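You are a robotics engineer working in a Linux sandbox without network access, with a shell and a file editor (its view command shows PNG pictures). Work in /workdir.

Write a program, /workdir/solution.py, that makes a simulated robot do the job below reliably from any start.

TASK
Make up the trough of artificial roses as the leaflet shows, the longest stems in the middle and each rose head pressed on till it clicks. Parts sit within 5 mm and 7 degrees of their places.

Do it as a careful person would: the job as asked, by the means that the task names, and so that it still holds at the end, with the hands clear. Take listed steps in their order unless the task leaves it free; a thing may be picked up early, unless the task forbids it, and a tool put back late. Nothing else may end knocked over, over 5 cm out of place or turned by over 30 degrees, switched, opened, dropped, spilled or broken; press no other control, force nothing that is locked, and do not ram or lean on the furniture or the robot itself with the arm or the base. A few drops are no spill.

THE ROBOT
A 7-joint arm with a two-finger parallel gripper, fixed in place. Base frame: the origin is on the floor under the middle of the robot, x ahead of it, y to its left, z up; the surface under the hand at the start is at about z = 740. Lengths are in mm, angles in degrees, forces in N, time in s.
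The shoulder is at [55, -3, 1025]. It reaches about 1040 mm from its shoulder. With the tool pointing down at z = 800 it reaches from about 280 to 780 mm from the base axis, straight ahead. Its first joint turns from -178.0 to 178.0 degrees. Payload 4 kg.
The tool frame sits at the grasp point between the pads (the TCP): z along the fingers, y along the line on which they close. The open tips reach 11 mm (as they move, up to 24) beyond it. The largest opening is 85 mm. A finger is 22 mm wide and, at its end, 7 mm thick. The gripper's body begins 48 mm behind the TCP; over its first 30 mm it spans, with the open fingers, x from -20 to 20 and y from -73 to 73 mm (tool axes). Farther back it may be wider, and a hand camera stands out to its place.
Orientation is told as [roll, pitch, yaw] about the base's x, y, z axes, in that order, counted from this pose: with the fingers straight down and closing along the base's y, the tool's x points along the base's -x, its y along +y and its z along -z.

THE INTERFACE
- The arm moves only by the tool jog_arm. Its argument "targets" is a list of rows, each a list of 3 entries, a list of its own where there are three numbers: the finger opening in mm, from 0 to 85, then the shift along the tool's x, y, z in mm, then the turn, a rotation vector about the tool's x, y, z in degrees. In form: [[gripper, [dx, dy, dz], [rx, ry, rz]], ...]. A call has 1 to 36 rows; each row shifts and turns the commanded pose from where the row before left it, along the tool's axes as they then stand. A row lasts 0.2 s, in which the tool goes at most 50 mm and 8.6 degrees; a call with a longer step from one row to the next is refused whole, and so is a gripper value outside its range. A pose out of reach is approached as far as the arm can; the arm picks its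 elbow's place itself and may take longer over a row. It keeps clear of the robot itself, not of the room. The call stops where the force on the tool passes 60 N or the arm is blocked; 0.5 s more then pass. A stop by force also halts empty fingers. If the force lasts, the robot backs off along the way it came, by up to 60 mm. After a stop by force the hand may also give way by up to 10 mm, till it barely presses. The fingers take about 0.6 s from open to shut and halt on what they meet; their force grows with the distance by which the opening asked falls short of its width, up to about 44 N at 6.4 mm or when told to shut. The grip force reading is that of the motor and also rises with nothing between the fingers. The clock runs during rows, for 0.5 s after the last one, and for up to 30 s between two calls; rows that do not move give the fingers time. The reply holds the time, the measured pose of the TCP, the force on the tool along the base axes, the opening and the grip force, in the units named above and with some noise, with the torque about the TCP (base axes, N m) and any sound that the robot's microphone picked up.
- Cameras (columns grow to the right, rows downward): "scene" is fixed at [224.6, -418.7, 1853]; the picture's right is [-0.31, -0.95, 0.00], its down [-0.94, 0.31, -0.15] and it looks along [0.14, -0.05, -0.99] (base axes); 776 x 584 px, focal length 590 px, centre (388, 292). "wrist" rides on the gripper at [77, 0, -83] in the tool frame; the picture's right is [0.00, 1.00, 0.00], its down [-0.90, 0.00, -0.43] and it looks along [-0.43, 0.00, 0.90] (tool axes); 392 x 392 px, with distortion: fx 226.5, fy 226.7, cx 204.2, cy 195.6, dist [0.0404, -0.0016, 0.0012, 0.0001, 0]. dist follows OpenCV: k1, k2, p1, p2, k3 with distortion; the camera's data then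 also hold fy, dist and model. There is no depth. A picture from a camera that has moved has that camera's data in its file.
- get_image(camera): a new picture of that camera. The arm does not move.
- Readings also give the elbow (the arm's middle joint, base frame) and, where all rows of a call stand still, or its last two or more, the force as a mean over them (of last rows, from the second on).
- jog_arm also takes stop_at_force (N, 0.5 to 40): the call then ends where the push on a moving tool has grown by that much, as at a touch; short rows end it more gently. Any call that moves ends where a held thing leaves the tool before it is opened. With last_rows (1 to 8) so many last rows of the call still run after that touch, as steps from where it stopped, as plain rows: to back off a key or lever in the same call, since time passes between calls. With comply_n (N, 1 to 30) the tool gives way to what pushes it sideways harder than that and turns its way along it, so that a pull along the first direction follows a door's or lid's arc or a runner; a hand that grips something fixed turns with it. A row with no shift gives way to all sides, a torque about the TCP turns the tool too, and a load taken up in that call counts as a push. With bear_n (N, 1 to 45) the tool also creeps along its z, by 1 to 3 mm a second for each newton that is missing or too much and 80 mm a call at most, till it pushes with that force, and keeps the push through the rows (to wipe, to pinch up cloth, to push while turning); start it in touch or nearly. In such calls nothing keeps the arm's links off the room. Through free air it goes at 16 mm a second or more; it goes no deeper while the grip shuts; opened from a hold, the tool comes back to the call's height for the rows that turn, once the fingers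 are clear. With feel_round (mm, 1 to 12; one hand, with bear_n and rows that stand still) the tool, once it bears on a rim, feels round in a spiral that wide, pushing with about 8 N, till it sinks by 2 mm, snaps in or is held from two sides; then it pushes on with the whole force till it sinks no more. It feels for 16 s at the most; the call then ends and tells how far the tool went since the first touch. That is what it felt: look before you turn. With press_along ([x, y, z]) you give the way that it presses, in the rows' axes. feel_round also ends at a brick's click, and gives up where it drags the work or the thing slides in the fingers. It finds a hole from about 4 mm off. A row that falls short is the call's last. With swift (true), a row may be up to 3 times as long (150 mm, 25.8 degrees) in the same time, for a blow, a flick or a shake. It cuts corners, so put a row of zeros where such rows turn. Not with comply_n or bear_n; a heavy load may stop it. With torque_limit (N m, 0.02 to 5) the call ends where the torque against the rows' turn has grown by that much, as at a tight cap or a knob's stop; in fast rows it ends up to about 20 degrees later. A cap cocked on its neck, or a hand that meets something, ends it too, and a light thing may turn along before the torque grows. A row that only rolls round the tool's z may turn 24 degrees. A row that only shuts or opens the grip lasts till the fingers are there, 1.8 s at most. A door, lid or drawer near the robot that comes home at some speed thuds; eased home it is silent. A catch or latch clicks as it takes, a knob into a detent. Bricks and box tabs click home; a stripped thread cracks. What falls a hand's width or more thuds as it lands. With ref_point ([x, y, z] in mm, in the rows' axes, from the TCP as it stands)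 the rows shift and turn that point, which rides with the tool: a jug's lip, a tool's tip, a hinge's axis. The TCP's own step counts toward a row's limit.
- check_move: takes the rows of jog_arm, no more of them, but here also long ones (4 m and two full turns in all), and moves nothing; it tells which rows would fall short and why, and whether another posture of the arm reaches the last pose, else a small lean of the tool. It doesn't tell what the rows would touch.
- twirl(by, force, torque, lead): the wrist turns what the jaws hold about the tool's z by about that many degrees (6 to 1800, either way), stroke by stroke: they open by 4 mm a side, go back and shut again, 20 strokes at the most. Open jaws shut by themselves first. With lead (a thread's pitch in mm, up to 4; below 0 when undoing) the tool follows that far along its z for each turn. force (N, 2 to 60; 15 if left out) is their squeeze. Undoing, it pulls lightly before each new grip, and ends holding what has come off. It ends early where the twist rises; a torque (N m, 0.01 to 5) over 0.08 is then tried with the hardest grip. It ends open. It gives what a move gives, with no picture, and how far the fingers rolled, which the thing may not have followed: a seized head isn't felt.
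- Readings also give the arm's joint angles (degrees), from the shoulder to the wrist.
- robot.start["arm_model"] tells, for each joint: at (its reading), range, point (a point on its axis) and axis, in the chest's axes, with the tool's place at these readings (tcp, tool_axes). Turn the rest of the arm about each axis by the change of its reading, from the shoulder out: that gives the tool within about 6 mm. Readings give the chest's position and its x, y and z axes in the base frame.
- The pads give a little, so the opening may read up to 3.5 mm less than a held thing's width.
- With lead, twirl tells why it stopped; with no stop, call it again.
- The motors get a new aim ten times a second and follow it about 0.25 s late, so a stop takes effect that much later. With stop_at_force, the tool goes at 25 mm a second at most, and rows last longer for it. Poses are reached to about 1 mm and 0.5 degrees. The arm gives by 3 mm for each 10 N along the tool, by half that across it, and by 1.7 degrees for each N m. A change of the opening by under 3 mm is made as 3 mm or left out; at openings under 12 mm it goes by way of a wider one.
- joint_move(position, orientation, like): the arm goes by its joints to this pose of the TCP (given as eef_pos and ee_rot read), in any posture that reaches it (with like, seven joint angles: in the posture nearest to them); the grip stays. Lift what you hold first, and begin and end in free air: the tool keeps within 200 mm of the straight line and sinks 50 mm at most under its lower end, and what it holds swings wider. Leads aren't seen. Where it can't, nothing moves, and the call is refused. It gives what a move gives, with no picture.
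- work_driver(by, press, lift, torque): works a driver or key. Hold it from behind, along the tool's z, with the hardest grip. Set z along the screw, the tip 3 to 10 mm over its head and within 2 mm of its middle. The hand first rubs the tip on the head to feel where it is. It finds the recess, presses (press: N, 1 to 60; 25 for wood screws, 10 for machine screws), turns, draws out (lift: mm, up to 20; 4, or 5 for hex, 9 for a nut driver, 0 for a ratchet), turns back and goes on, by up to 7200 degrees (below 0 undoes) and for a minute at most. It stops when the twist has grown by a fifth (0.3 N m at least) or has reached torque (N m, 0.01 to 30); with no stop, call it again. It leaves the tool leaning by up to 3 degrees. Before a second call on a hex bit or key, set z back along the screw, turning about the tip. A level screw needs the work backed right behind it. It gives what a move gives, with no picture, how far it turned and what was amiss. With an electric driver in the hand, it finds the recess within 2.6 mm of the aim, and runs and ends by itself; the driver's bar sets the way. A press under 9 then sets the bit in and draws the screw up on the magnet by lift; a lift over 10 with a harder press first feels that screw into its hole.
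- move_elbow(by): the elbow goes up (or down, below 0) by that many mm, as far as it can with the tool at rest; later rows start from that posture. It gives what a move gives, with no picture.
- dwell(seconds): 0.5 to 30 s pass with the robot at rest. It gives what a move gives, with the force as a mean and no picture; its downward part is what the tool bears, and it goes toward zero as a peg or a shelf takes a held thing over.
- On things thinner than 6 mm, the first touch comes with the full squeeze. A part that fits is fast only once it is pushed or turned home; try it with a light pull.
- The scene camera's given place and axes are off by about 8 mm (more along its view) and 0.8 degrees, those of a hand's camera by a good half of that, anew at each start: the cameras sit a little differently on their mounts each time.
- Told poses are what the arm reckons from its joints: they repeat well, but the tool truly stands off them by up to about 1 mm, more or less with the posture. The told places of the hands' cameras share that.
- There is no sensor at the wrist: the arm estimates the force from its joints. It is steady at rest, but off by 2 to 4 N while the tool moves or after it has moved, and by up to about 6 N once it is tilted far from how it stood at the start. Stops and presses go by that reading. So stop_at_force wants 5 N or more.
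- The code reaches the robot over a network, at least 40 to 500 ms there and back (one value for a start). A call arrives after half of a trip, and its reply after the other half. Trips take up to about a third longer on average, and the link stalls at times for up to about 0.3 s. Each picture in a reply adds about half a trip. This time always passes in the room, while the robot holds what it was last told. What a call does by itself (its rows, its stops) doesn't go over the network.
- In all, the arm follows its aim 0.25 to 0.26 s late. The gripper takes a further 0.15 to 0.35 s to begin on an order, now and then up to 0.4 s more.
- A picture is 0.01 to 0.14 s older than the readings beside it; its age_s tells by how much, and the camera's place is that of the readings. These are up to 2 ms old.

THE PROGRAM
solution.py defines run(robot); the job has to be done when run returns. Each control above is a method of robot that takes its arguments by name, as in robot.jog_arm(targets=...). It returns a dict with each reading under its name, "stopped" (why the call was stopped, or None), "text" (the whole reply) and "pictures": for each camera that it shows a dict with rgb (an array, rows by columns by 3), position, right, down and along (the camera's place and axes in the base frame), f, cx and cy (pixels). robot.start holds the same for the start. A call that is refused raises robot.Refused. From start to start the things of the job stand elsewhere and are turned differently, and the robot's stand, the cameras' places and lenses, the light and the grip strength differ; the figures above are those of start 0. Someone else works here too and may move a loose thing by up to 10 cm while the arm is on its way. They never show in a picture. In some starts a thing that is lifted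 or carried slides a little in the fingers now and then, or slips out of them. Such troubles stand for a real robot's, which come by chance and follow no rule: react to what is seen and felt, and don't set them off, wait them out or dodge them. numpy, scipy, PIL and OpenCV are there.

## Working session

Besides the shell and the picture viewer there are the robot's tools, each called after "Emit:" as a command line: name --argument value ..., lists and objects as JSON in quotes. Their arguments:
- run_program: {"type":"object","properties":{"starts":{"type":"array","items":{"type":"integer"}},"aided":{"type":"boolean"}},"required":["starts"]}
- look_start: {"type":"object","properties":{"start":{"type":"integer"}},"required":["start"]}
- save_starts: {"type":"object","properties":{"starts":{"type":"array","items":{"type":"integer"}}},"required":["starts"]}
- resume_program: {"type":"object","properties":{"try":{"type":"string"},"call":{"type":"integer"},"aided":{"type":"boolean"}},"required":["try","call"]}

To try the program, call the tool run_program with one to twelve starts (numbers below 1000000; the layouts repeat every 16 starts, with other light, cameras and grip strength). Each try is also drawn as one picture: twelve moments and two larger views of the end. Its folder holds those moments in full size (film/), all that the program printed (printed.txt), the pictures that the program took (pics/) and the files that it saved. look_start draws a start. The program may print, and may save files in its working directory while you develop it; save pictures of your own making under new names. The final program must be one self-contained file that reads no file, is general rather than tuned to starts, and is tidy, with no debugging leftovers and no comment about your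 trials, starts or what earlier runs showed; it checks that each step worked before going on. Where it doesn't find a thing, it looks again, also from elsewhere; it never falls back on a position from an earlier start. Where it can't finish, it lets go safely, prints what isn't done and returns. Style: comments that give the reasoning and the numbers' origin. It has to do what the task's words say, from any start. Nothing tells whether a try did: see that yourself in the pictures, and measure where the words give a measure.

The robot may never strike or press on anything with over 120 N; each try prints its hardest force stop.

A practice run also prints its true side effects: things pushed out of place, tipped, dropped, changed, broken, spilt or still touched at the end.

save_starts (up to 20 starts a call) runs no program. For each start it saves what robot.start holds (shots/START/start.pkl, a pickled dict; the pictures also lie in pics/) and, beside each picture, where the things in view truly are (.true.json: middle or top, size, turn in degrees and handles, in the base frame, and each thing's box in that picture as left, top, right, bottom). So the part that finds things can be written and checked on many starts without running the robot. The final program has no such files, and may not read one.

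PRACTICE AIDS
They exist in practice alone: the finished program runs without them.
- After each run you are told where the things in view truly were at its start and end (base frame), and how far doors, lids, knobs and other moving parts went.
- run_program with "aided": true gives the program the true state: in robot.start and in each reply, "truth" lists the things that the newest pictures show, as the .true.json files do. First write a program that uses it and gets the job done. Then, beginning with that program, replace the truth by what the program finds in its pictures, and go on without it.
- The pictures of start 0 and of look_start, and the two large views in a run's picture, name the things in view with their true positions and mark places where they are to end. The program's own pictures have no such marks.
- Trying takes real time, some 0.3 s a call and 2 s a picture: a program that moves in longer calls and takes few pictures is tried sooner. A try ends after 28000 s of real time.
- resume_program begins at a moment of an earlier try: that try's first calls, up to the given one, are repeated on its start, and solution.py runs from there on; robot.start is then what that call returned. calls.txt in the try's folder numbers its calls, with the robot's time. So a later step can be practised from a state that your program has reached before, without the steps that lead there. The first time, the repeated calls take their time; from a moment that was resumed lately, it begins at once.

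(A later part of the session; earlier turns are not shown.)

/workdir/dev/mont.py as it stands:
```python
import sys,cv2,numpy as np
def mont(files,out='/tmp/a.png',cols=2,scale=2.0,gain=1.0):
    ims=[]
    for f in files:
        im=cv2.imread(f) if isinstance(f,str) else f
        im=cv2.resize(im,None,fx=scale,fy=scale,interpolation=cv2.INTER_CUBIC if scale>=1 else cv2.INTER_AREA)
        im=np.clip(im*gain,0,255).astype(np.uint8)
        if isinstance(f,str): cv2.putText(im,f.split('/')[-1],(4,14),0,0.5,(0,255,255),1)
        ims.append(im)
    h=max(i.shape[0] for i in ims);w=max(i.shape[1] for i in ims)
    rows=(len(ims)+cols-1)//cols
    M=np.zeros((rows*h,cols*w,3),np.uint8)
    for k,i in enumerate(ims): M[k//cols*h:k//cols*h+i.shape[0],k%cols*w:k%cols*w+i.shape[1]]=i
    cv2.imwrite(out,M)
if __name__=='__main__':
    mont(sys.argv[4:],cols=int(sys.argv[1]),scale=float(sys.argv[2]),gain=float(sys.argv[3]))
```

```bash
cd /workdir; ls; ls dev dev/parts; wc -l dev/parts/*.py dev/*.py; cat dev/build.sh; cat dev/debug.py; cat dev/parts/00_head.py dev/parts/10_geom.py
```

```text
__pycache__
data
dev
pics
runs
shots
solution.py
start0
dev:
base0.py
build.sh
debug.py
lib.py
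mont.py
parts

dev/parts:
00_head.py
10_geom.py
20_arm.py
30_view.py
40_eye.py
50_things.py
60_job.py
   17 dev/parts/00_head.py
  137 dev/parts/10_geom.py
  263 dev/parts/20_arm.py
  278 dev/parts/30_view.py
  164 dev/parts/40_eye.py
  336 dev/parts/50_things.py
   52 dev/parts/60_job.py
   52 dev/base0.py
   24 dev/debug.py
   36 dev/lib.py
   16 dev/mont.py
 1375 total
#!/bin/bash
cd /workdir; cat dev/parts/*.py > solution.py
[ "$1" = final ] || cat dev/debug.py >> solution.py
python3 -m py_compile solution.py && wc -l solution.py


# ---- development hooks
import pickle, time, traceback
LOG = []; _snap = Eye.snap; _run = run; _robot = [None]
def snap(self):
    reply = self.robot.get_image(camera="wrist")
    class R:
        get_image = staticmethod(lambda camera: reply)
    robot, self.robot = self.robot, R
    view = _snap(self); self.robot = robot
    LOG.append(dict(pic=reply["pictures"]["wrist"], reply={k: v for k, v in self.arm.reply.items() if k != 'pictures'},
                    truth=reply.get('truth'), fix=(self.fix.p, self.fix.R), grey=self.grey))
    view.n = len(LOG) - 1
    return view
Eye.snap = snap
def run(robot):
    t = time.process_time(); w = time.time()
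    try:
        _run(robot)
    except Exception:
        print(traceback.format_exc()[-900:])
    pickle.dump(dict(log=LOG, start=robot.start), open('log.pkl', 'wb'))
    print('pics', len(LOG), 'cpu', round(time.process_time() - t), 'wall', round(time.time() - w), 'clock', LOG[-1]['reply']['clock'])
"""Makes up the rose trough in the leaflet's order.

Moss blocks go into the two bays, stems into the moss from the outside in (short, medium, long),
and the heads onto them (yellow, pink, white). Everything is measured with the hand camera, whose
mount is calibrated first. Every move is planned against a model of what the pictures showed.
Lengths are in mm, angles in degrees, forces in N; places are in the base frame unless stated.
"""
import contextlib
import copy
import itertools

import cv2
import numpy as np
from scipy import ndimage
from scipy.spatial import cKDTree
from scipy.spatial.transform import Rotation


# ---------------------------------------------------------------------------------------------
# Geometry
# ---------------------------------------------------------------------------------------------
EX, EY, UP = np.eye(3)
TOOL_AT_ZERO = np.diag([-1.0, 1.0, -1.0])       # the tool's axes where ee_rot reads 0, 0, 0


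def norm(v):
    return np.linalg.norm(v, axis=-1)


def unit(v):
    v = np.asarray(v, float)
    return v / np.maximum(norm(v), 1e-9)[..., None]


def level(v):
    """The horizontal part of a vector."""
    return np.asarray(v, float) * [1, 1, 0]


def heading(degrees):
    return np.array([np.cos(np.radians(degrees)), np.sin(np.radians(degrees)), 0.0])


def angle(a, b):
    return np.degrees(np.arccos(np.clip(np.sum(unit(a) * unit(b), axis=-1), -1, 1)))


def turn(axis, degrees):
    return Rotation.from_rotvec(unit(axis) * degrees, degrees=True).as_matrix()


def axes(z, x_hint):
    """A rotation with the given z whose x lies as near to x_hint as it can."""
    z = unit(z)
    if norm(np.cross(z, unit(x_hint))) < 1e-4:
        x_hint = EX if abs(z[0]) < 0.9 else EY
    y = unit(np.cross(z, x_hint))
    return np.column_stack([np.cross(y, z), y, z])


class Pose:
    """A rigid placement: origin p, and axes as the columns of R."""

    def __init__(self, p=(0, 0, 0), R=None):
        self.p = np.array(p, float)
        self.R = np.eye(3) if R is None else np.array(R, float)

    x = property(lambda self: self.R[:, 0])
    y = property(lambda self: self.R[:, 1])
    z = property(lambda self: self.R[:, 2])

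    def __matmul__(self, other):
        return Pose(self.p + self.R @ other.p, self.R @ other.R)

    def __call__(self, points):
        return np.asarray(points, float) @ self.R.T + self.p

    def local(self, points):
        return (np.asarray(points, float) - self.p) @ self.R

    def inverse(self):
        return Pose(-self.R.T @ self.p, self.R.T)

    def shifted(self, by):
        return Pose(self.p + by, self.R)

    def nudged(self, step):
        """Moved by step[:3] (mm) and turned by step[3:] (degrees) along its own axes."""
        return self @ Pose(step[:3], Rotation.from_rotvec(step[3:6], degrees=True).as_matrix())

    def turn_to(self, other):
        return Rotation.from_matrix(self.R.T @ other.R).as_rotvec(degrees=True)


class Box:
    def __init__(self, pose, size):
        self.pose, self.half = pose, np.array(size, float) / 2

    def distance(self, points):
        out = np.abs(self.pose.local(points)) - self.half
        return norm(np.maximum(out, 0)) + np.minimum(out.max(axis=-1), 0)


class Rod:
    """All that lies within radius of the segment from a to b."""

    def __init__(self, a, b, radius):
        self.a, self.span, self.radius = np.array(a, float), np.subtract(b, a), radius

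    def distance(self, points):
        rel = points - self.a
        t = np.clip(rel @ self.span / max(self.span @ self.span, 1e-9), 0, 1)
        return norm(rel - t[..., None] * self.span) - self.radius


class Drum:
    """A cylinder round the pose's z, from the height low to high."""

    def __init__(self, pose, low, high, radius):
        self.pose, self.half = pose.shifted(pose.z * (low + high) / 2), np.array([radius, (high - low) / 2])

    def distance(self, points):
        local = self.pose.local(points)
        out = np.stack([norm(local[..., :2]), np.abs(local[..., 2])], axis=-1) - self.half
        return norm(np.maximum(out, 0)) + np.minimum(out.max(axis=-1), 0)


class Cloud:
    """All that lies within radius of any of the points."""

    def __init__(self, points, radius):
        self.points, self.tree, self.radius = points, cKDTree(points), radius

    def distance(self, points):
        return np.minimum(self.tree.query(points, distance_upper_bound=110)[0], 110) - self.radius


class Slab:
    """All that lies under the height z."""

    def __init__(self, z):
        self.z = z

    def distance(self, points):
        return points[..., 2] - self.z



def distance(shapes, points):
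    return np.min([shape.distance(points) for shape in shapes], axis=0)


def shapes_of(things):
    return [shape for thing in things for shape in thing.shapes()]
```

```bash
cd /workdir; cat dev/parts/20_arm.py
```

```text
# ---------------------------------------------------------------------------------------------
# The arm: reach, clearance, paths
# ---------------------------------------------------------------------------------------------
OPEN = 85.0


class Setback(Exception):
    """A step did not go as planned; the caller looks again and tries anew."""


def finger_tip(opening):
    """How far the tips reach beyond the TCP: they swing on 57.5 mm links, from 11 to 24 mm."""
    return np.sqrt(57.5 ** 2 - (37 - (OPEN - opening) / 2) ** 2) - 33


def hand_balls(opening, mount):
    """Balls (x, y, z, radius in the tool frame) that cover fingers, gripper, camera and wrist."""
    half, tip = opening / 2, finger_tip(opening)
    side = [(x, half + 3.7, tip - back, 3.7) for x in (-7.3, 0, 7.3) for back in (3.7, 11, 18, 26, 34)]
    side += [(x, half + y, tip, 0) for x in (-11, 11) for y in (0, 7)]
    side += [(x, half + y, tip - back, r) for x in (-5, 5) for y, back, r in ((8, 20, 6), (11, 33, 8))]
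    inner, outer = np.array([half + 8, tip - 44.5]), np.array([half + 25.5, tip - 51])
    knuckle = np.array([55 + 7 * opening / OPEN, -63 - 24 * opening / OPEN])
    for t in (0, 0.33, 0.66, 1):
        side += [(x, *(inner + t * ([13, -77] - inner)), 7.5) for x in (-12, 0, 12)]
        side.append((0, *(outer + t * (knuckle - outer)), 11))
    side += [(0, 20, -68, 21), (0, 40, -80, 16), (62, 24, -160, 26)]
    middle = [(0, 0, -68, 21), (0, 0, -100, 41), (0, 0, -128, 42), (0, 0, -165, 49), (0, 0, -205, 49),
              (0, 0, -255, 52), (0, 0, -310, 58), (62, 0, -160, 26), (55, 0, -120, 18),
              (*mount((0, 0, -10)), 23)]
    side = np.array(side, float)
    return np.vstack([side, side * [1, -1, 1, 1], middle])


class Arm:
    """Moves the tool along checked paths, with the elbow up and the wrist bent one way."""

    def __init__(self, robot):
        self.robot = robot
        self.reply = robot.start
        self.aim = self.pose                    # the commanded pose, from which rows count
        self.opening = OPEN                     # the commanded opening
        self.load = None                        # balls of the held thing, in the tool frame
        self.sounds = ""
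        self.rng = np.random.default_rng(0)
        model = robot.start["arm_model"]
        joints = np.array(model["point"]) + robot.start["chest position"]
        self.shoulder = np.array([*joints[0, :2], joints[1, 2]])
        self.upper, self.fore = norm(joints[3] - joints[1]), norm(joints[5] - joints[3])
        self.hand = norm(np.array(model["tcp"]) - model["point"][5])
        self.mount = NOMINAL_MOUNT              # the hand camera in the tool frame

    # ---- readings
    @property
    def pose(self):
        rotation = Rotation.from_euler("xyz", self.reply["ee_rot"], degrees=True).as_matrix()
        return Pose(self.reply["eef_pos"], rotation @ TOOL_AT_ZERO)

    @property
    def force(self):
        return np.array(self.reply["force"], float)

    @property
    def gap(self):
        return self.reply["opening"]

    # ---- kinematics, for arrays of places p and tool directions z
    def _links(self, p, z):
        """Elbow, wrist, the shoulder's distance to it, and the axes of the elbow and wrist joints."""
        wrist = p - self.hand * z
        reach = norm(wrist - self.shoulder)
        out = unit(wrist - self.shoulder)
        hinge = unit(np.cross(UP, out))
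        along = np.clip((reach ** 2 + self.upper ** 2 - self.fore ** 2) / (2 * reach), 0, self.upper)
        elbow = (self.shoulder + along[..., None] * out
                 + np.sqrt(self.upper ** 2 - along ** 2)[..., None] * np.cross(out, hinge))
        return elbow, wrist, reach, hinge, unit(np.cross(wrist - elbow, z))

    def roll(self, p, R):
        """The last joint's angle."""
        pitch = self._links(p, R[..., 2])[4]
        return np.degrees(np.arctan2(np.sum(pitch * R[..., 0], -1), -np.sum(pitch * R[..., 1], -1)))

    def with_roll(self, p, z, roll):
        """The tool's axes for a direction and an angle of the last joint."""
        pitch = self._links(p, z)[4]
        across, roll = np.cross(z, pitch), np.radians(roll)[..., None]
        x = np.sin(roll) * pitch + np.cos(roll) * across
        return np.stack([x, np.cross(z, x), z], axis=-1)

    def ease(self, p, R):
        """How far poses keep from the joints' limits and from postures in which joints race.

        Those are a straight elbow or wrist and an upright upper arm. Below 0 is ruled out. The
        unit is about a degree; 2 mm of reach count as one.
        """
        z = R[..., 2]
        elbow, wrist, reach, hinge, pitch = self._links(p, z)
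        bend = angle(wrist - elbow, z)
        lean = 90 - angle(elbow - self.shoulder, level(wrist - self.shoulder))
        return np.min([(self.upper + self.fore - 9 - reach) / 2, (reach - 290) / 2, lean - 7,
                       (norm(level(wrist - self.shoulder)) - 220) / 2, bend - 22, 113 - bend,
                       125 - angle(hinge, pitch), 160 - np.abs(self.roll(p, R))], axis=0)

    def clearance(self, p, R, shapes, opening=None, load=None):
        """For each pose, the least distance from hand, forearm and load to the shapes."""
        balls = hand_balls(self.opening if opening is None else opening, self.mount)
        if load is not None:
            balls = np.vstack([balls, load])
        elbow, wrist = self._links(p, R[..., 2])[:2]
        forearm = wrist[:, None] + np.array([0.2, 0.4, 0.7])[:, None] * (elbow - wrist)[:, None]
        centres = np.concatenate([p[:, None] + balls[:, :3] @ R.transpose(0, 2, 1), forearm], axis=1)
        radii = np.r_[balls[:, 3], 55, 55, 55]
        # Shapes that lie far outside the sphere round all these balls need no closer look.
        middle = centres.mean(axis=(0, 1))
        extent = norm(centres - middle).max() + 100
        near = [shape for shape in shapes if isinstance(shape, Cloud) or shape.distance(middle) < extent]
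        return (distance(near + [Slab(0)], centres) - radii).min(axis=1)

    # ---- paths
    def _node(self, pose):
        return np.r_[pose.p, pose.z, self.roll(pose.p, pose.R)]

    @staticmethod
    def _length(a, b):
        """The length of a leg; a degree counts as the 3 mm that it moves the hand's far parts."""
        return norm(a[..., :3] - b[..., :3]) + 3 * angle(a[..., 3:6], b[..., 3:6]) + 1.5 * np.abs(a[..., 6] - b[..., 6])

    def effort(self, p, R, start=None):
        """How long the ways to these poses are, from start or from where the tool is."""
        nodes = np.concatenate([p, R[..., 2], self.roll(p, R)[..., None]], axis=-1)
        return self._length(self._node(start or self.aim), nodes)

    def _leg(self, a, b, spacing):
        """Poses from node a to node b. The last joint turns evenly, so it never meets its stop."""
        t = np.linspace(0, 1, 2 + int(self._length(a, b) / spacing))[:, None]
        nodes = a + t * (b - a)
        p, z = nodes[:, :3], unit(nodes[:, 3:6])
        return p, self.with_roll(p, z, nodes[:, 6])

    def plan(self, goal, shapes, margin):
        """Nodes of a short free path to goal, or None."""
        first, last = self._node(self.aim), self._node(goal)
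        ends_p, ends_R = np.array([self.aim.p, goal.p]), np.array([self.aim.R, goal.R])
        tight = self.clearance(ends_p, ends_R, shapes, load=self.load)
        stiff = min(self.ease(ends_p, ends_R).min() - 1, 0)

        def free(a, b):
            p, R = self._leg(a, b, 14)
            if self.ease(p, R).min() < stiff:
                return False
            # Near an end that is itself tight, the margin may grow gradually from what it has.
            need = np.minimum(margin, (tight - 1 + 0.12 * norm(p[:, None] - ends_p)).min(axis=1))
            return all(np.all(self.clearance(p[k::4], R[k::4], shapes, load=self.load) >= need[k::4])
                       for k in (2, 0, 1, 3) if len(p) > k)

        def cost(route):
            return sum(self._length(a, b) + 40 for a, b in zip(route, route[1:]))

        def stray(node, spread):
            shift = np.r_[self.rng.normal(0, spread, 2), abs(self.rng.normal(0, spread))]
            lean = node[3:6] + self.rng.normal(0, spread / 500, 3) - self.rng.uniform(0, spread / 100) * UP
            return np.r_[node[:3] + shift, unit(lean), np.clip(node[6] + self.rng.normal(0, spread / 4), -150, 150)]

        def moved(node, by):
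            return np.r_[node[:3] + by, node[3:]]

        if free(first, last):
            return [first, last]
        routes = []
        for rise in (25, 60, 110, 170):
            top = max(first[2], last[2]) + rise
            routes += [[first, moved(first, (top - first[2]) * UP), moved(last, (top - last[2]) * UP), last],
                       [first, moved(first, -rise * first[3:6]), moved(last, -rise * last[3:6]), last]]
        routes += [[first, stray(first + self.rng.uniform() * (last - first), 90), last] for _ in range(60)]
        for route in sorted(routes, key=cost):
            if all(free(a, b) for a, b in zip(route, route[1:])):
                return route
        # No simple route: grow a tree of free legs from either end until they can be joined.
        trees = [[[first]], [[last]]]
        for k in range(700):
            mine, other = trees[k % 2], trees[1 - k % 2]
            branch = mine[self.rng.integers(len(mine))]
            node = stray(branch[-1], self.rng.choice([30, 60, 120]))
            if not free(branch[-1], node):
                continue
            mine.append(branch + [node])
            for twig in sorted(other, key=lambda b: self._length(b[-1], node))[:2]:
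                if free(node, twig[-1]):
                    route = (mine[-1] + twig[::-1])[::-1 if k % 2 else 1]
                    short = [0]
                    while short[-1] < len(route) - 1:
                        short.append(next(j for j in range(len(route) - 1, short[-1], -1)
                                          if j == short[-1] + 1 or free(route[short[-1]], route[j])))
                    return [route[j] for j in short]
        return None

    # ---- moves
    def _take(self, reply):
        self.reply = reply
        self.sounds += "".join(line for line in reply["text"].splitlines() if line.startswith("heard"))

    def follow(self, poses, **options):
        """Runs one row for each pose; gives the reason if the call was stopped."""
        for at in range(0, len(poses), 36):
            rows, last = [], self.aim
            for pose in poses[at:at + 36]:
                rows.append([self.opening, last.local(pose.p).tolist(), last.turn_to(pose).tolist()])
                last = pose
            self._take(self.robot.jog_arm(targets=rows, **options))
            self.aim = last
            if self.reply["stopped"] or "out of reach" in self.reply["text"]:
                # After a touch the commanded pose stays on the rows' line; otherwise it is the measured one.
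                way = unit(last.p - poses[at].p) * ("row's line" in self.reply["text"])
                self.aim = last.shifted(way * (way @ (self.pose.p - last.p))) if way.any() else self.pose
                return self.reply["stopped"] or "fell short"
        return None

    def line(self, goal, step=25.0, **options):
        """Moves straight to goal by rows of at most step mm."""
        start, spin = self.aim, self.aim.turn_to(goal)
        count = max(1, int(np.ceil(max(norm(goal.p - start.p) / step, norm(spin) / 6))))
        return self.follow([Pose(start.p + t * (goal.p - start.p), start.nudged(np.r_[0, 0, 0, t * spin]).R)
                            for t in np.arange(1, count + 1) / count], **options)

    def travel(self, goal, shapes, must=True):
        """Goes to goal round the shapes; tells whether there was a way."""
        route = self.plan(goal, shapes, 18) or self.plan(goal, shapes, 9)
        if route is None:
            if must:
                raise Setback("there is no free way")
            return False
        poses = []
        for a, b in zip(route, route[1:]):
            leg = [Pose(*pose) for pose in zip(*self._leg(a, b, 5))]
            kept = [leg[0]]
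            for pose, after in zip(leg[1:], leg[2:]):
                if norm(after.p - kept[-1].p) > 42 or norm(kept[-1].turn_to(after)) > 8:
                    kept.append(pose)
            # The arm follows 0.25 s late; a row at rest keeps it from cutting the corner.
            poses += kept[1:] + [leg[-1], leg[-1]]
        poses.pop()
        # The elbow swings out as the wrist goes round the base, so it is raised every 30 degrees.
        wrists = np.array([level(pose.p - self.hand * pose.z - self.shoulder) for pose in [self.aim] + poses])
        swing = np.cumsum(angle(wrists[:-1], wrists[1:]))
        stage = np.floor(swing / (swing[-1] + 0.01) * np.ceil(swing[-1] / 30))
        for k in np.unique(stage):
            stopped = self.follow([pose for pose, s in zip(poses, stage) if s == k])
            self.raise_elbow()
            if stopped:
                raise Setback(f"a move ended early: {stopped}")
        return True

    def raise_elbow(self):
        """Brings the elbow back over the arm's plane, where the reach model has it."""
        if norm(self._links(self.aim.p, self.aim.z)[0] - self.reply["elbow"]) > 35:
            with contextlib.suppress(self.robot.Refused):
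                self._take(self.robot.move_elbow(by=150.0))

    def grip(self, opening):
        self.opening = float(opening)
        return self.follow([self.aim])
```

```bash
cd /workdir; cat dev/parts/30_view.py
```

```text
# ---------------------------------------------------------------------------------------------
# Pictures
# ---------------------------------------------------------------------------------------------
# Hue range, least and most saturation of each material, once the table top is balanced to grey.
COLOURS = {
    "pink": (-40, -8, 0.28, 1), "clay": (3, 20, 0.40, 1), "wood": (22, 42, 0.16, 0.55),
    "yellow": (35, 52, 0.50, 1), "olive": (76, 107, 0.28, 1), "leaf": (112, 155, 0.20, 1),
    "green": (62, 160, 0.18, 1), "any": (-60, 160, 0.14, 1),
}


def grown(mask, pixels):
    return cv2.dilate(np.uint8(mask), cv2.getStructuringElement(cv2.MORPH_ELLIPSE, (2 * pixels + 1,) * 2)) > 0


def camera_pose(picture):
    R = np.column_stack([picture["right"], picture["down"], picture["along"]])
    return Pose(picture["position"], Rotation.from_matrix(R).as_matrix())


def table_grey(rgb):
    """The colour of the table top: that of the brighter of the nearly colourless pixels."""
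    smooth = cv2.GaussianBlur(rgb.astype(np.float32), (0, 0), 1)
    high, low = smooth.max(axis=2), smooth.min(axis=2)
    plain = high - low < 0.3 * high
    return np.median(smooth[plain & (high >= np.percentile(high[plain], 80))], axis=0)


class View:
    """A picture with its camera. fix is the true camera's pose within the told one."""

    def __init__(self, picture, grey=None, fix=Pose(), opening=None):
        self.told, self.fix, self.opening = camera_pose(picture), fix, opening
        self.focal = np.array([picture["f"], picture.get("fy", picture["f"])])
        self.centre = np.array([picture["cx"], picture["cy"]])
        self.dist = np.array(picture.get("dist", np.zeros(5)), float)
        self.raw = picture["rgb"]
        self.size = np.array(self.raw.shape[1::-1])
        self.balance(table_grey(self.raw) if grey is None else grey)

    def balance(self, grey):
        self.rgb = cv2.GaussianBlur((self.raw / grey).astype(np.float32), (0, 0), 0.7)
        self.masks = {}

    @property
    def pose(self):
        return self.told @ self.fix

    @property
    def greenness(self):
        """Green less red. It is linear in the colours, so blur does not shift its edges."""
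        return self.rgb[..., 1] - self.rgb[..., 0]

    def mask(self, colour):
        if colour in self.masks:
            return self.masks[colour]
        if colour == "moss":                    # a stem in front of wood looks olive too, but is narrow
            found = ndimage.binary_opening(self.mask("olive"), np.ones((9, 9)))
            found = grown(found, 3) & self.mask("green")
        elif colour == "stem":
            beside = grown(self.mask("moss"), 2) & grown(~self.mask("green"), 3)
            found = self.mask("green") & ~beside & (self.mask("leaf") | ~self.mask("moss"))
        else:
            hue, saturation, value = cv2.split(cv2.cvtColor(self.rgb, cv2.COLOR_RGB2HSV))
            low, high, least, most = COLOURS[colour]
            found = (((hue - low) % 360 <= high - low) & (saturation >= least) & (saturation <= most)
                     & (saturation * value > 0.03) & self.unmasked())
        self.masks[colour] = found
        return found

    def unmasked(self):
        """The pixels that the gripper does not cover."""
        if "hand" not in self.masks:
            covered = np.zeros(self.raw.shape[:2], np.uint8)
            if self.opening is not None:
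                mount = NOMINAL_MOUNT @ self.fix
                for part in gripper_outline(self.opening):
                    hull = cv2.convexHull(np.int32(self.pixels(mount.local(part)) + 0.5))
                    cv2.fillConvexPoly(covered, hull, 1)
            self.masks["hand"] = ~grown(covered, 2)
        return self.masks["hand"]

    def pixels(self, local):
        """Columns and rows of points given in the camera's frame; far off for those behind it."""
        x, y = np.moveaxis(np.clip(local[..., :2] / np.maximum(local[..., 2:], 1e-3), -3, 3), -1, 0)
        k1, k2, p1, p2, _ = self.dist
        r2 = x * x + y * y
        radial = 1 + np.minimum(r2, 3) * (k1 + k2 * np.minimum(r2, 3))
        bent = [x * radial + 2 * p1 * x * y + p2 * (r2 + 2 * x * x), y * radial + 2 * p2 * x * y + p1 * (r2 + 2 * y * y)]
        return np.stack(bent, axis=-1) * self.focal + self.centre

    def project(self, points):
        return self.pixels(self.pose.local(points))

    def rays(self, pixels):
        matrix = np.array([[self.focal[0], 0, self.centre[0]], [0, self.focal[1], self.centre[1]], [0, 0, 1]])
        flat = cv2.undistortPoints(np.vstack([pixels, self.centre])[:, None], matrix, self.dist)[:-1, 0]
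        return unit(np.c_[flat, np.ones(len(flat))] @ self.pose.R.T)

    def on_level(self, pixels, z):
        """Where the pixels' rays meet the height z."""
        rays, eye = self.rays(pixels), self.pose.p
        return eye + rays * ((z - eye[2]) / np.minimum(rays[:, 2], -0.02))[:, None]

    def scale(self, points):
        """Pixels for each mm at these points."""
        return self.focal[0] / np.maximum(self.pose.local(points)[..., 2], 1)

    def at(self, image, pixels, outside=0):
        """The image's values at the nearest pixels."""
        index = np.rint(pixels).astype(int)
        inside = np.all((index >= 2) & (index < self.size - 2), axis=-1)
        index = index * inside[..., None]
        return np.where(inside, image[index[..., 1], index[..., 0]], outside)

    def shows(self, pixels):
        return self.at(self.unmasked(), pixels, False)

    def sample(self, image, pixels):
        return ndimage.map_coordinates(image, [pixels[..., 1], pixels[..., 0]], order=1, mode="nearest")

    def normals(self, points, along, outward):
        """In the picture: the points, and unit normals of their edges that point outward."""
        here = self.project(points)
        normal = unit(self.project(points + 0.5 * along) - here)[:, ::-1] * [1, -1]
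        return here, normal * np.sign(np.sum(normal * (self.project(points + 0.5 * outward) - here), -1))[:, None]

    def steepest_fall(self, image, here, normal, reach, least):
        """Looks up to reach px either way along each normal for the place where the image falls most.

        Gives the offsets in px, NaN where there is no fall of at least least per px.
        """
        steps = np.arange(-reach - 1.5, reach + 1.51, 0.5)
        lines = here[:, None] + steps[:, None] * normal[:, None]
        beside = normal[:, None, ::-1] * [1, -1]
        profile = np.mean([self.sample(image, lines + k * beside) for k in (-1, 0, 1)], axis=0)
        fall = -ndimage.gaussian_filter1d(profile, 1.4, axis=1, order=1, mode="nearest") * 2
        best = 2 + np.argmax(fall[:, 2:-2] * (1 - 0.3 * (steps[2:-2] / reach) ** 2), axis=1)
        before, peak, after = (fall[np.arange(len(best)), best + k] for k in (-1, 0, 1))
        offset = steps[best] + 0.25 * np.clip((before - after) / np.minimum(before - 2 * peak + after, -1e-9), -2, 2)
        good = (peak > least) & (np.abs(offset) < reach) & self.shows(here + offset[:, None] * normal)
        return np.where(good, offset, np.nan)


NOMINAL_MOUNT = Pose((77, 0, -83.4), axes((-0.4305, 0, 0.9026), EY))


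def gripper_outline(opening):
    """Corner sets, in the tool frame, of convex parts that cover what the camera sees of the gripper."""
    half, tip = opening / 2, finger_tip(opening)

    def prism(width, profile):
        return np.array([(x, y, z) for x in (-width, width) for y, z in profile])

    parts = [prism(11, [(half, tip), (half + 7.5, tip), (half, tip - 38), (half + 7.5, tip - 38)]),
             prism(14, [(half + 7, tip - 8), (half + 20, tip - 35), (half + 7, tip - 38)]),
             prism(20, [(half + 1, tip - 40), (half + 14, tip - 37), (half + 34, tip - 48), (70, -75), (7, -77)])]
    return parts + [part * [1, -1, 1] for part in parts] + [prism(20, [(-30, -62), (30, -62), (-30, -75), (30, -75)])]


def edge_points(corners, spacing, margin=3):
    """Points round a flat convex polygon, with the edge's direction and the outward direction."""
    corners, rows = np.array(corners, float), []
    for a, b in zip(corners, np.roll(corners, -1, axis=0)):
        along, middle = unit(b - a), (a + b) / 2 - corners.mean(axis=0)
        for s in np.linspace(margin, norm(b - a) - margin, max(2, int(norm(b - a) / spacing))):
            rows.append([a + s * along, along, unit(middle - (middle @ along) * along)])
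    return np.moveaxis(np.array(rows), 1, 0)


def rectangle(x0, x1, y0, y1, z):
    return [(x0, y0, z), (x1, y0, z), (x1, y1, z), (x0, y1, z)]


def solve(residuals, x, give, scale):
    """Least squares in px that gives little weight to errors beyond scale.

    give tells how far from 0 each unknown may well be; that holds those that the pictures don't.
    """
    hold = 1 / np.square(give)
    for _ in range(5):
        errors = residuals(x)
        slopes = np.column_stack([(residuals(x + 0.01 * e) - errors) / 0.01 for e in np.eye(len(x))])
        weighed = slopes.T / (1 + (errors / scale) ** 2)
        x = x - np.linalg.solve(weighed @ slopes + np.diag(hold), weighed @ errors + hold * x)
    return x


class Edges:
    """Edge points of a model, matched with the edges in one picture."""

    def __init__(self, view, pose, image, outline, reach, least=0.012):
        points, along, outward = outline
        here, normal = view.normals(pose(points), along @ pose.R.T, outward @ pose.R.T)
        offset = view.steepest_fall(image, here, normal, reach, least)
        found = np.isfinite(offset)
        self.view, self.expected = view, np.count_nonzero(view.shows(here))
        self.points, self.normal = points[found], normal[found]
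        self.pixels = here[found] + offset[found, None] * self.normal

    def errors(self, pose):
        return np.sum((self.view.project(pose(self.points)) - self.pixels) * self.normal, axis=-1)


def agreement(edges, pose):
    """The share of the edge points in view that lie within 0.7 px of an edge in the picture."""
    close = sum(np.count_nonzero(np.abs(e.errors(pose)) < 0.7) for e in edges)
    return close / max(sum(e.expected for e in edges), 8)


def fit(thing, views, reaches, give):
    """Moves a thing so that its outline meets the pictures' edges; gives the agreement."""
    start, x = thing.pose, np.zeros(6)
    for reach in reaches:
        edges = [e for view in views for e in thing.edges(view, reach)]
        x = solve(lambda x: np.concatenate([e.errors(start.nudged(x)) for e in edges]), x, give, reach / 4)
        thing.pose = start.nudged(x)
    return agreement(edges, thing.pose)


def grid(*ranges):
    return np.stack(np.meshgrid(*ranges, indexing="ij"), axis=-1).astype(float)


def hidden(points, eye, shapes):
    """Which points the shapes hide from the eye."""
    sight = points[..., None, :] + unit(eye - points)[..., None, :] * np.arange(5, 150, 7)[:, None]
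    return np.any([shape.distance(sight).min(axis=-1) < 1 for shape in shapes + [Slab(0)]], axis=0)


class Witnesses:
    """What several pictures say about where things of one colour are."""

    def __init__(self, views, colour):
        # A pixel says 1 on that colour, -1 on grey ground, and 0 on anything else, which may hide it.
        # A pixel of slack covers the arm's own error of about 1 mm.
        self.views, self.colour = views, colour
        self.maps = [np.where(grown(view.mask(colour), 1), 1, -np.int8(~grown(view.mask("any"), 1) & view.unmasked()))
                     .astype(np.int8) for view in views]

    def verdicts(self, points):
        return np.array([view.at(image, view.project(points)) for view, image in zip(self.views, self.maps)])

    def presence(self, points, least=2):
        """1 where enough pictures agree on something, -1 where any shows empty space, else 0."""
        verdicts = self.verdicts(points)
        return np.where((verdicts < 0).any(axis=0), -1, np.int8(np.sum(verdicts > 0, axis=0) >= least))

    def support(self, points):
        """From -1 to 1: how well the points keep within that colour's exact outlines."""
        total, count = 0, 0
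        for view in self.views:
            pixels = view.project(points)
            inside, other = view.at(view.mask(self.colour), pixels), view.at(view.mask("any"), pixels)
            total, count = total + np.where(inside, 1, np.where(other, 0, -1)) * view.shows(pixels), count + view.shows(pixels)
        return total / np.maximum(count, 2)

    def explain(self, centres, radii):
        """What these balls cover no longer speaks for anything else."""
        for view, image in zip(self.views, self.maps):
            covered = np.zeros(image.shape, np.uint8)
            for pixel, radius in zip(view.project(centres), radii * view.scale(centres)):
                cv2.circle(covered, np.int32(pixel + 0.5).tolist(), int(min(radius, 60) + 2.5), 1, -1)
            image[(covered > 0) & (image > 0)] = 0


def best_rectangle(image, size, ring, yaws):
    """Where in the image a rectangle's inside is highest over a ring round it: (score, cell, yaw)."""
    reach = int(np.hypot(*size) / 2 + ring) + 1
    cells, found = grid(*[np.arange(-reach, reach + 1)] * 2), []
    for yaw in yaws:
        out = (np.abs(cells @ turn(UP, yaw)[:2, :2]) - np.array(size) / 2).max(axis=-1)
        inside, outside = (out <= 0) & (out > -4 * ring), (out > 0) & (out <= ring)
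        score = cv2.filter2D(np.float32(image), -1, np.float32(inside / inside.sum() - outside / outside.sum()),
                             borderType=cv2.BORDER_CONSTANT)
        found.append((score.max(), np.unravel_index(score.argmax(), score.shape), yaw))
    return max(found)
```

```bash
cd /workdir; cat dev/parts/40_eye.py dev/parts/60_job.py; cat dev/lib.py
```

```text
# ---------------------------------------------------------------------------------------------
# The hand camera: where to look from, its calibration, and depth from three pictures
# ---------------------------------------------------------------------------------------------
def finger_outline(opening):
    """Edges of the open fingers in the tool frame, each directed from its light to its dark side."""
    half, tip = opening / 2, finger_tip(opening)
    lines = [((-11, 0, -6), (-11, 0, -33), EX, 12), ((-6, 0, -0.86), (5, 0, -0.86), -UP, 4),
             ((11, 1.35, -6), (11, 1.35, -35), -EY, 12), ((11, 6.48, -18), (11, 6.48, -35), EY, 8),
             ((9, 0, -1.92), (9, 1.5, -1.92), -UP, 2), ((11, 2.6, -38.39), (11, 5.4, -38.39), -UP, 3)]
    rows = np.array([[point + (0, half, tip), unit(np.subtract(b, a)), dark]
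                     for a, b, dark, count in lines for point in np.linspace(a, b, count)])
    return np.moveaxis(np.vstack([rows, rows * [1, -1, 1]]), 1, 0)


class Eye:
    """Takes pictures with the hand camera from places that the arm can safely reach."""

    def __init__(self, robot, arm):
        self.robot, self.arm = robot, arm
        self.grey, self.fix = None, Pose()

    def snap(self):
        view = View(self.robot.get_image(camera="wrist")["pictures"]["wrist"], self.grey, self.fix, self.arm.gap)
        # The picture tells where the tool has come to rest; the next moves count from there.
        view.tool = self.arm.aim = view.told @ NOMINAL_MOUNT.inverse()
        return view

    def look(self, target, distance, tilts, shapes, earlier=(), axis=None, screens=(), roll=None, toward=None):
        """Takes a picture of the target points, from a direction unlike the earlier pictures'.

        tilts are the angles from the vertical to choose from. For a long thing, give its axis:
        then only the direction round that counts. screens are shapes that could hide the target.
        roll (of the last joint) and toward (the direction to the camera) are wishes.
        """
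        arm, target = self.arm, np.atleast_2d(target)
        middle = target.mean(axis=0)
        backs = unit(np.array([heading(a) * np.sin(np.radians(t)) + UP * np.cos(np.radians(t))
                               for t in tilts for a in range(0, 360, 20)]))
        across = (lambda v: unit(v)) if axis is None else (lambda v: unit(np.cross(v, axis)))
        worth = np.zeros(len(backs))
        for view in earlier:
            likeness = across(backs) @ across(view.pose.p - middle)
            worth += 1200 * (np.abs(likeness) if axis is not None else np.maximum(likeness, 0)) ** 4
        if axis is not None:
            worth += 500 * (backs @ axis) ** 2
        if screens:
            worth += 2500 * hidden(target, (middle + distance * backs)[:, None], screens).mean(axis=1)
        if toward is not None:
            worth += 25 * angle(backs, toward)
        # The fingers fill the picture's lower corners, so the target goes 4 to 20 degrees above its middle.
        rays = [arm.mount.R @ (0, -np.sin(np.radians(a)), np.cos(np.radians(a))) for a in (4, 12, 20)]
        spins = Rotation.from_euler("z", range(0, 360, 20), degrees=True).as_matrix()
        turns = np.array([spin @ axes(ray, EX).T for ray in rays for spin in spins])
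        R = np.concatenate([axes(-back, EX) @ turns for back in backs])
        for farther in (1, 1.25, 1.6, 2.1):
            p = np.repeat(middle + farther * distance * backs, len(turns), axis=0) - R @ arm.mount.p
            ease = arm.ease(p, R)
            cost = np.repeat(worth, len(turns)) + arm.effort(p, R) + 15 * np.maximum(15 - ease, 0)
            if roll is not None:
                cost += 10 * np.abs(arm.roll(p, R) - roll)
            order = [k for k in np.argsort(cost) if ease[k] > 2]
            for batch in (order[at:at + 40] for at in range(0, len(order), 40)):
                clear = arm.clearance(p[batch], R[batch], shapes, load=arm.load) > 22
                for k in np.array(batch)[clear][:1]:
                    if arm.travel(Pose(p[k], R[k]), shapes, must=False):
                        return self.snap()
        raise Setback("there is no place to look from")

    def around(self, count, target, distance, tilts, shapes, earlier=(), **wishes):
        """The earlier pictures and count more."""
        views = list(earlier)
        for _ in range(count):
            views.append(self.look(target, distance, tilts, shapes, views, **wishes))
        return views

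    def triple(self, target, distance, tilts, shapes, **wishes):
        """Three pictures for relief(), 45 mm apart; the steps lead back toward the robot."""
        views = [self.look(target, distance, tilts, shapes, **wishes)]
        start, inward = self.arm.aim, unit(level(self.arm.shoulder - self.arm.aim.p))
        for side in (45, -45):
            self.arm.line(start.shifted(turn(UP, side) @ inward * 45))
            views.append(self.snap())
        return views

    def calibrate(self, views, trough):
        """Finds how the camera truly sits; gives the agreement of the trough's edges.

        The trough's rim, seen with the hand turned different ways, must stay in one place, and
        the fingers must show where they are known to be.
        """
        self.grey = np.median([table_grey(view.raw) for view in views], axis=0)
        for view in views:
            view.balance(self.grey)
        hand = copy.copy(views[0])
        hand.told, hand.opening, hand.masks = NOMINAL_MOUNT, None, {}
        fingers = np.mean([view.rgb.mean(axis=2) for view in views], axis=0)
        outline = finger_outline(views[0].opening)
        # The camera may sit 10 mm off, 20 px at the fingers: first try every shift, in steps of 1 mm.
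        hand.fix, shifts = Pose(), grid(*[np.arange(-16, 17)] * 3).reshape(-1, 1, 3)
        normal = hand.normals(*outline)[1]
        pixels = hand.pixels(NOMINAL_MOUNT.local(outline[0]) - shifts)
        fall = hand.at(fingers, pixels - normal) - hand.at(fingers, pixels + normal)
        start, x = trough.pose, np.r_[shifts[np.clip(fall, -0.05, 0.05).sum(axis=1).argmax(), 0], np.zeros(9)]

        def adopt(x):
            self.fix, trough.pose = Pose().nudged(x[:6]), start.nudged(x[6:])
            for view in views + [hand]:
                view.fix = self.fix

        def residuals(x):
            adopt(x)
            return np.concatenate([e.errors(trough.pose) for e in rim] + [3 * own.errors(Pose())])

        for reach in (9, 7, 5, 4, 3, 3, 2, 2):
            adopt(x)
            rim = [e for view in views for e in trough.edges(view, reach)]
            own = Edges(hand, Pose(), fingers, outline, 2.5, 0.01)
            x = solve(residuals, x, (8, 8, 8, 1, 1, 1) + trough.GIVE, reach / 4)
            for view in views:
                view.masks = {}
        adopt(x)
        self.arm.mount = NOMINAL_MOUNT @ self.fix
        return min(agreement(rim, trough.pose), agreement([own], Pose()))


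def relief(views):
    """Points on patterned surfaces, and their colours' names, from three pictures taken close together.

    The other two are warped onto the first for one depth after another; a pixel's depth is the
    one at which its surroundings match both.
    """
    first = views[0]
    matrix = np.array([[first.focal[0], 0, first.centre[0]], [0, first.focal[1], first.centre[1]], [0, 0, 1]])
    images = [cv2.undistort(np.sqrt(view.rgb.mean(axis=2)), matrix, view.dist) for view in views]
    shown = [cv2.undistort(np.float32(view.unmasked()), matrix, view.dist) for view in views]

    def mean(image):
        return cv2.blur(image, (7, 7))

    def spread(image):
        return np.sqrt(np.maximum(mean(image * image) - mean(image) ** 2, 0) + 0.004 ** 2)

    nearness, scores = np.linspace(1 / 1200, 1 / 110, 100), []
    for w in nearness:
        matches = []
        for view, image, valid in list(zip(views, images, shown))[1:]:
            step = view.pose.inverse() @ first.pose
            warp = matrix @ (step.R + np.outer(step.p, UP) * w) @ np.linalg.inv(matrix)
            image, valid = (cv2.warpPerspective(i, warp, tuple(first.size), flags=cv2.INTER_LINEAR | cv2.WARP_INVERSE_MAP)
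                            for i in (image, valid))
            match = (mean(image * images[0]) - mean(image) * mean(images[0])) / (spread(image) * spread(images[0]))
            matches.append(np.where(mean(valid * shown[0]) > 0.999, match, 0))
        scores.append(np.minimum(*matches))
    scores = np.array(scores)
    best, top = scores.argmax(axis=0), scores.max(axis=0)
    rival = np.where(np.abs(np.arange(len(nearness))[:, None, None] - best) > 3, scores, -1).max(axis=0)
    depth = np.where((top > 0.8) & (top - rival > 0.08), best, -1).astype(np.int16)
    cv2.filterSpeckles(depth, -1, 80, 1)
    rows, columns = np.nonzero(depth > 0)
    local = np.c_[columns, rows, np.ones(len(rows))] @ np.linalg.inv(matrix).T / nearness[depth[rows, columns], None]
    names = ("green", "pink", "yellow", "clay", "wood")
    return first.pose(local), np.select([first.at(first.mask(n), first.pixels(local), False) for n in names], names, "white")


TABLE = 740.0


class Job:
    def __init__(self, robot):
        self.arm = Arm(robot)
        self.eye = Eye(robot, self.arm)
        self.table = TABLE

    def find_trough(self):
        """Looks over the table from high up, ahead first and then farther to either side."""
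        arm, eye, high = self.arm, self.eye, [Slab(self.table + 300)]
        out = unit(level(arm.aim.p - arm.shoulder))
        arm.line(Pose(level(arm.aim.p - 30 * out) + (self.table + 360) * UP, arm.aim.R))
        for swing in (0, -40, 40, -80, 80, -20, 20, -120, 120):
            way = turn(UP, swing) @ out
            aim = level(arm.shoulder) + 580 * way + self.table * UP
            for _ in range(3):
                view = eye.look(aim, 520, (10, 20), high, toward=UP - 0.25 * way, roll=0 if swing else None)
                trough, aim = Trough.find(view, self.table + 55)
                if trough:
                    return trough, view
                if aim is None:
                    break
        raise Setback("the trough is not to be seen")

    def survey(self):
        arm, eye, high = self.arm, self.eye, [Slab(self.table + 300)]
        self.trough, view = self.find_trough()
        views, triples = [view], []
        frame = Pose(level(self.trough.pose.p) + self.table * UP, self.trough.pose.R)
        for u, v, roll in ((240, 90, 90), (0, 40, 0), (-240, 20, -90)):
            triple = [eye.look(frame((u, v, 0)), 500, (12, 22), high, toward=frame.R @ (0, -0.3, 1), roll=roll)]
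            start, inward = arm.aim, unit(level(arm.shoulder - arm.aim.p))
            for side in (1, -1):
                arm.line(start.shifted(turn(UP, 45 * side) @ inward * 45))
                triple.append(eye.snap())
            triples.append(triple)
            views += triple
        print('cal', eye.calibrate(views, self.trough), eye.fix.p.round(1), Pose().turn_to(eye.fix).round(2), self.trough.pose.p.round(1))
        shapes = [Slab(self.table + 215), Box(frame @ Pose((280, 330, 130)), (480, 250, 280))]
        more = eye.around(5, frame((-270, -60, 50)), 380, (30, 42), shapes)
        shapes = [Slab(self.table + 90), Box(frame @ Pose((-260, -100, 100)), (130, 220, 200)), shapes[1]]
        close = [eye.look(self.trough.pose.p, 300, (15, 30), shapes, toward=frame.R @ (x, -0.3, 1), roll=roll) for x, roll in ((-0.4, -100), (0, 0), (0.4, 100))]
        print('cal', eye.calibrate(views + close, self.trough), eye.fix.p.round(1), Pose().turn_to(eye.fix).round(2), self.trough.pose.p.round(1))
        eye.around(3, frame((257, -106, 25)), 260, (58, 66), shapes)


def run(robot):
    Job(robot).survey()
import glob,pickle,sys,os
D=os.path.dirname(os.path.abspath(__file__))
for f in sorted(glob.glob(D+'/parts/*.py')): exec(compile(open(f).read(),f,'exec'),globals())
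sys.path.insert(0,D)
from mont import mont
def load(s):
    d=pickle.load(open(f'{D}/../data/s{s}.pkl','rb'))
    grey=np.median([table_grey(L['pic']['rgb']) for L in d['log'][:7]],0)
    V=[View(L['pic'],grey,opening=L['reply']['opening']) for L in d['log']]
    for v,L in zip(V,d['log']):
        v.tool=Pose(L['reply']['eef_pos'],Rotation.from_euler('xyz',L['reply']['ee_rot'],degrees=True).as_matrix()@TOOL_AT_ZERO)
    return d,V,Pose(*d['K'])
def draw(v,pts=(),scale=2,col=(0,255,255),im=None,px=False):
    if im is None: im=cv2.resize(np.clip(v.raw[:,:,::-1]*1.3,0,255).astype(np.uint8),None,fx=scale,fy=scale,interpolation=cv2.INTER_CUBIC)
    if len(pts):
        for q in (pts if px else v.project(np.array(pts))).reshape(-1,2):
            if np.all(np.isfinite(q)) and np.all(np.abs(q)<2000): cv2.circle(im,tuple(np.int32(((q+0.5)*scale-0.5)*16)),12,col,-1,cv2.LINE_AA,4)
    return im
def loadrun(name):
    d=pickle.load(open(f'{D}/../runs/{name}/log.pkl','rb')); L=d['log'][-1]
    V=[View(l['pic'],L['grey'],Pose(*L['fix']),l['reply']['opening']) for l in d['log']]
    for v,l in zip(V,d['log']):
        v.tool=v.told@NOMINAL_MOUNT.inverse(); v.reply=l['reply']; v.truth=l.get('truth')
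        v.read=Pose(l['reply']['eef_pos'],Rotation.from_euler('xyz',l['reply']['ee_rot'],degrees=True).as_matrix()@TOOL_AT_ZERO)
    return d,V
def truths(d,word): return [t for t in d['start']['truth'] if word in t['name']]
def centre(th):
    if isinstance(th,Stem): return th.pose((0,0,th.length/2))
    if isinstance(th,Block): return th.pose.p
    return th.pose((0,0,22))
def compare(things,T):
    out=[]
    for th in things:
        t=min(T,key=lambda t:norm(centre(th)-t['centre']))
        out.append(f"{th.name[:4]}{'' if t['name']==th.name else '!!'+t['name']} d{norm(centre(th)-t['centre']):.1f} t{angle(th.pose.z,UP):.0f}/{t['tilt']:.0f} q{getattr(th,'q',0):.2f} s{np.round(getattr(th,'s',0),2 if isinstance(th,Block) else 0)}")
    return f'{len(things)}/{len(T)} '+' | '.join(out)
```

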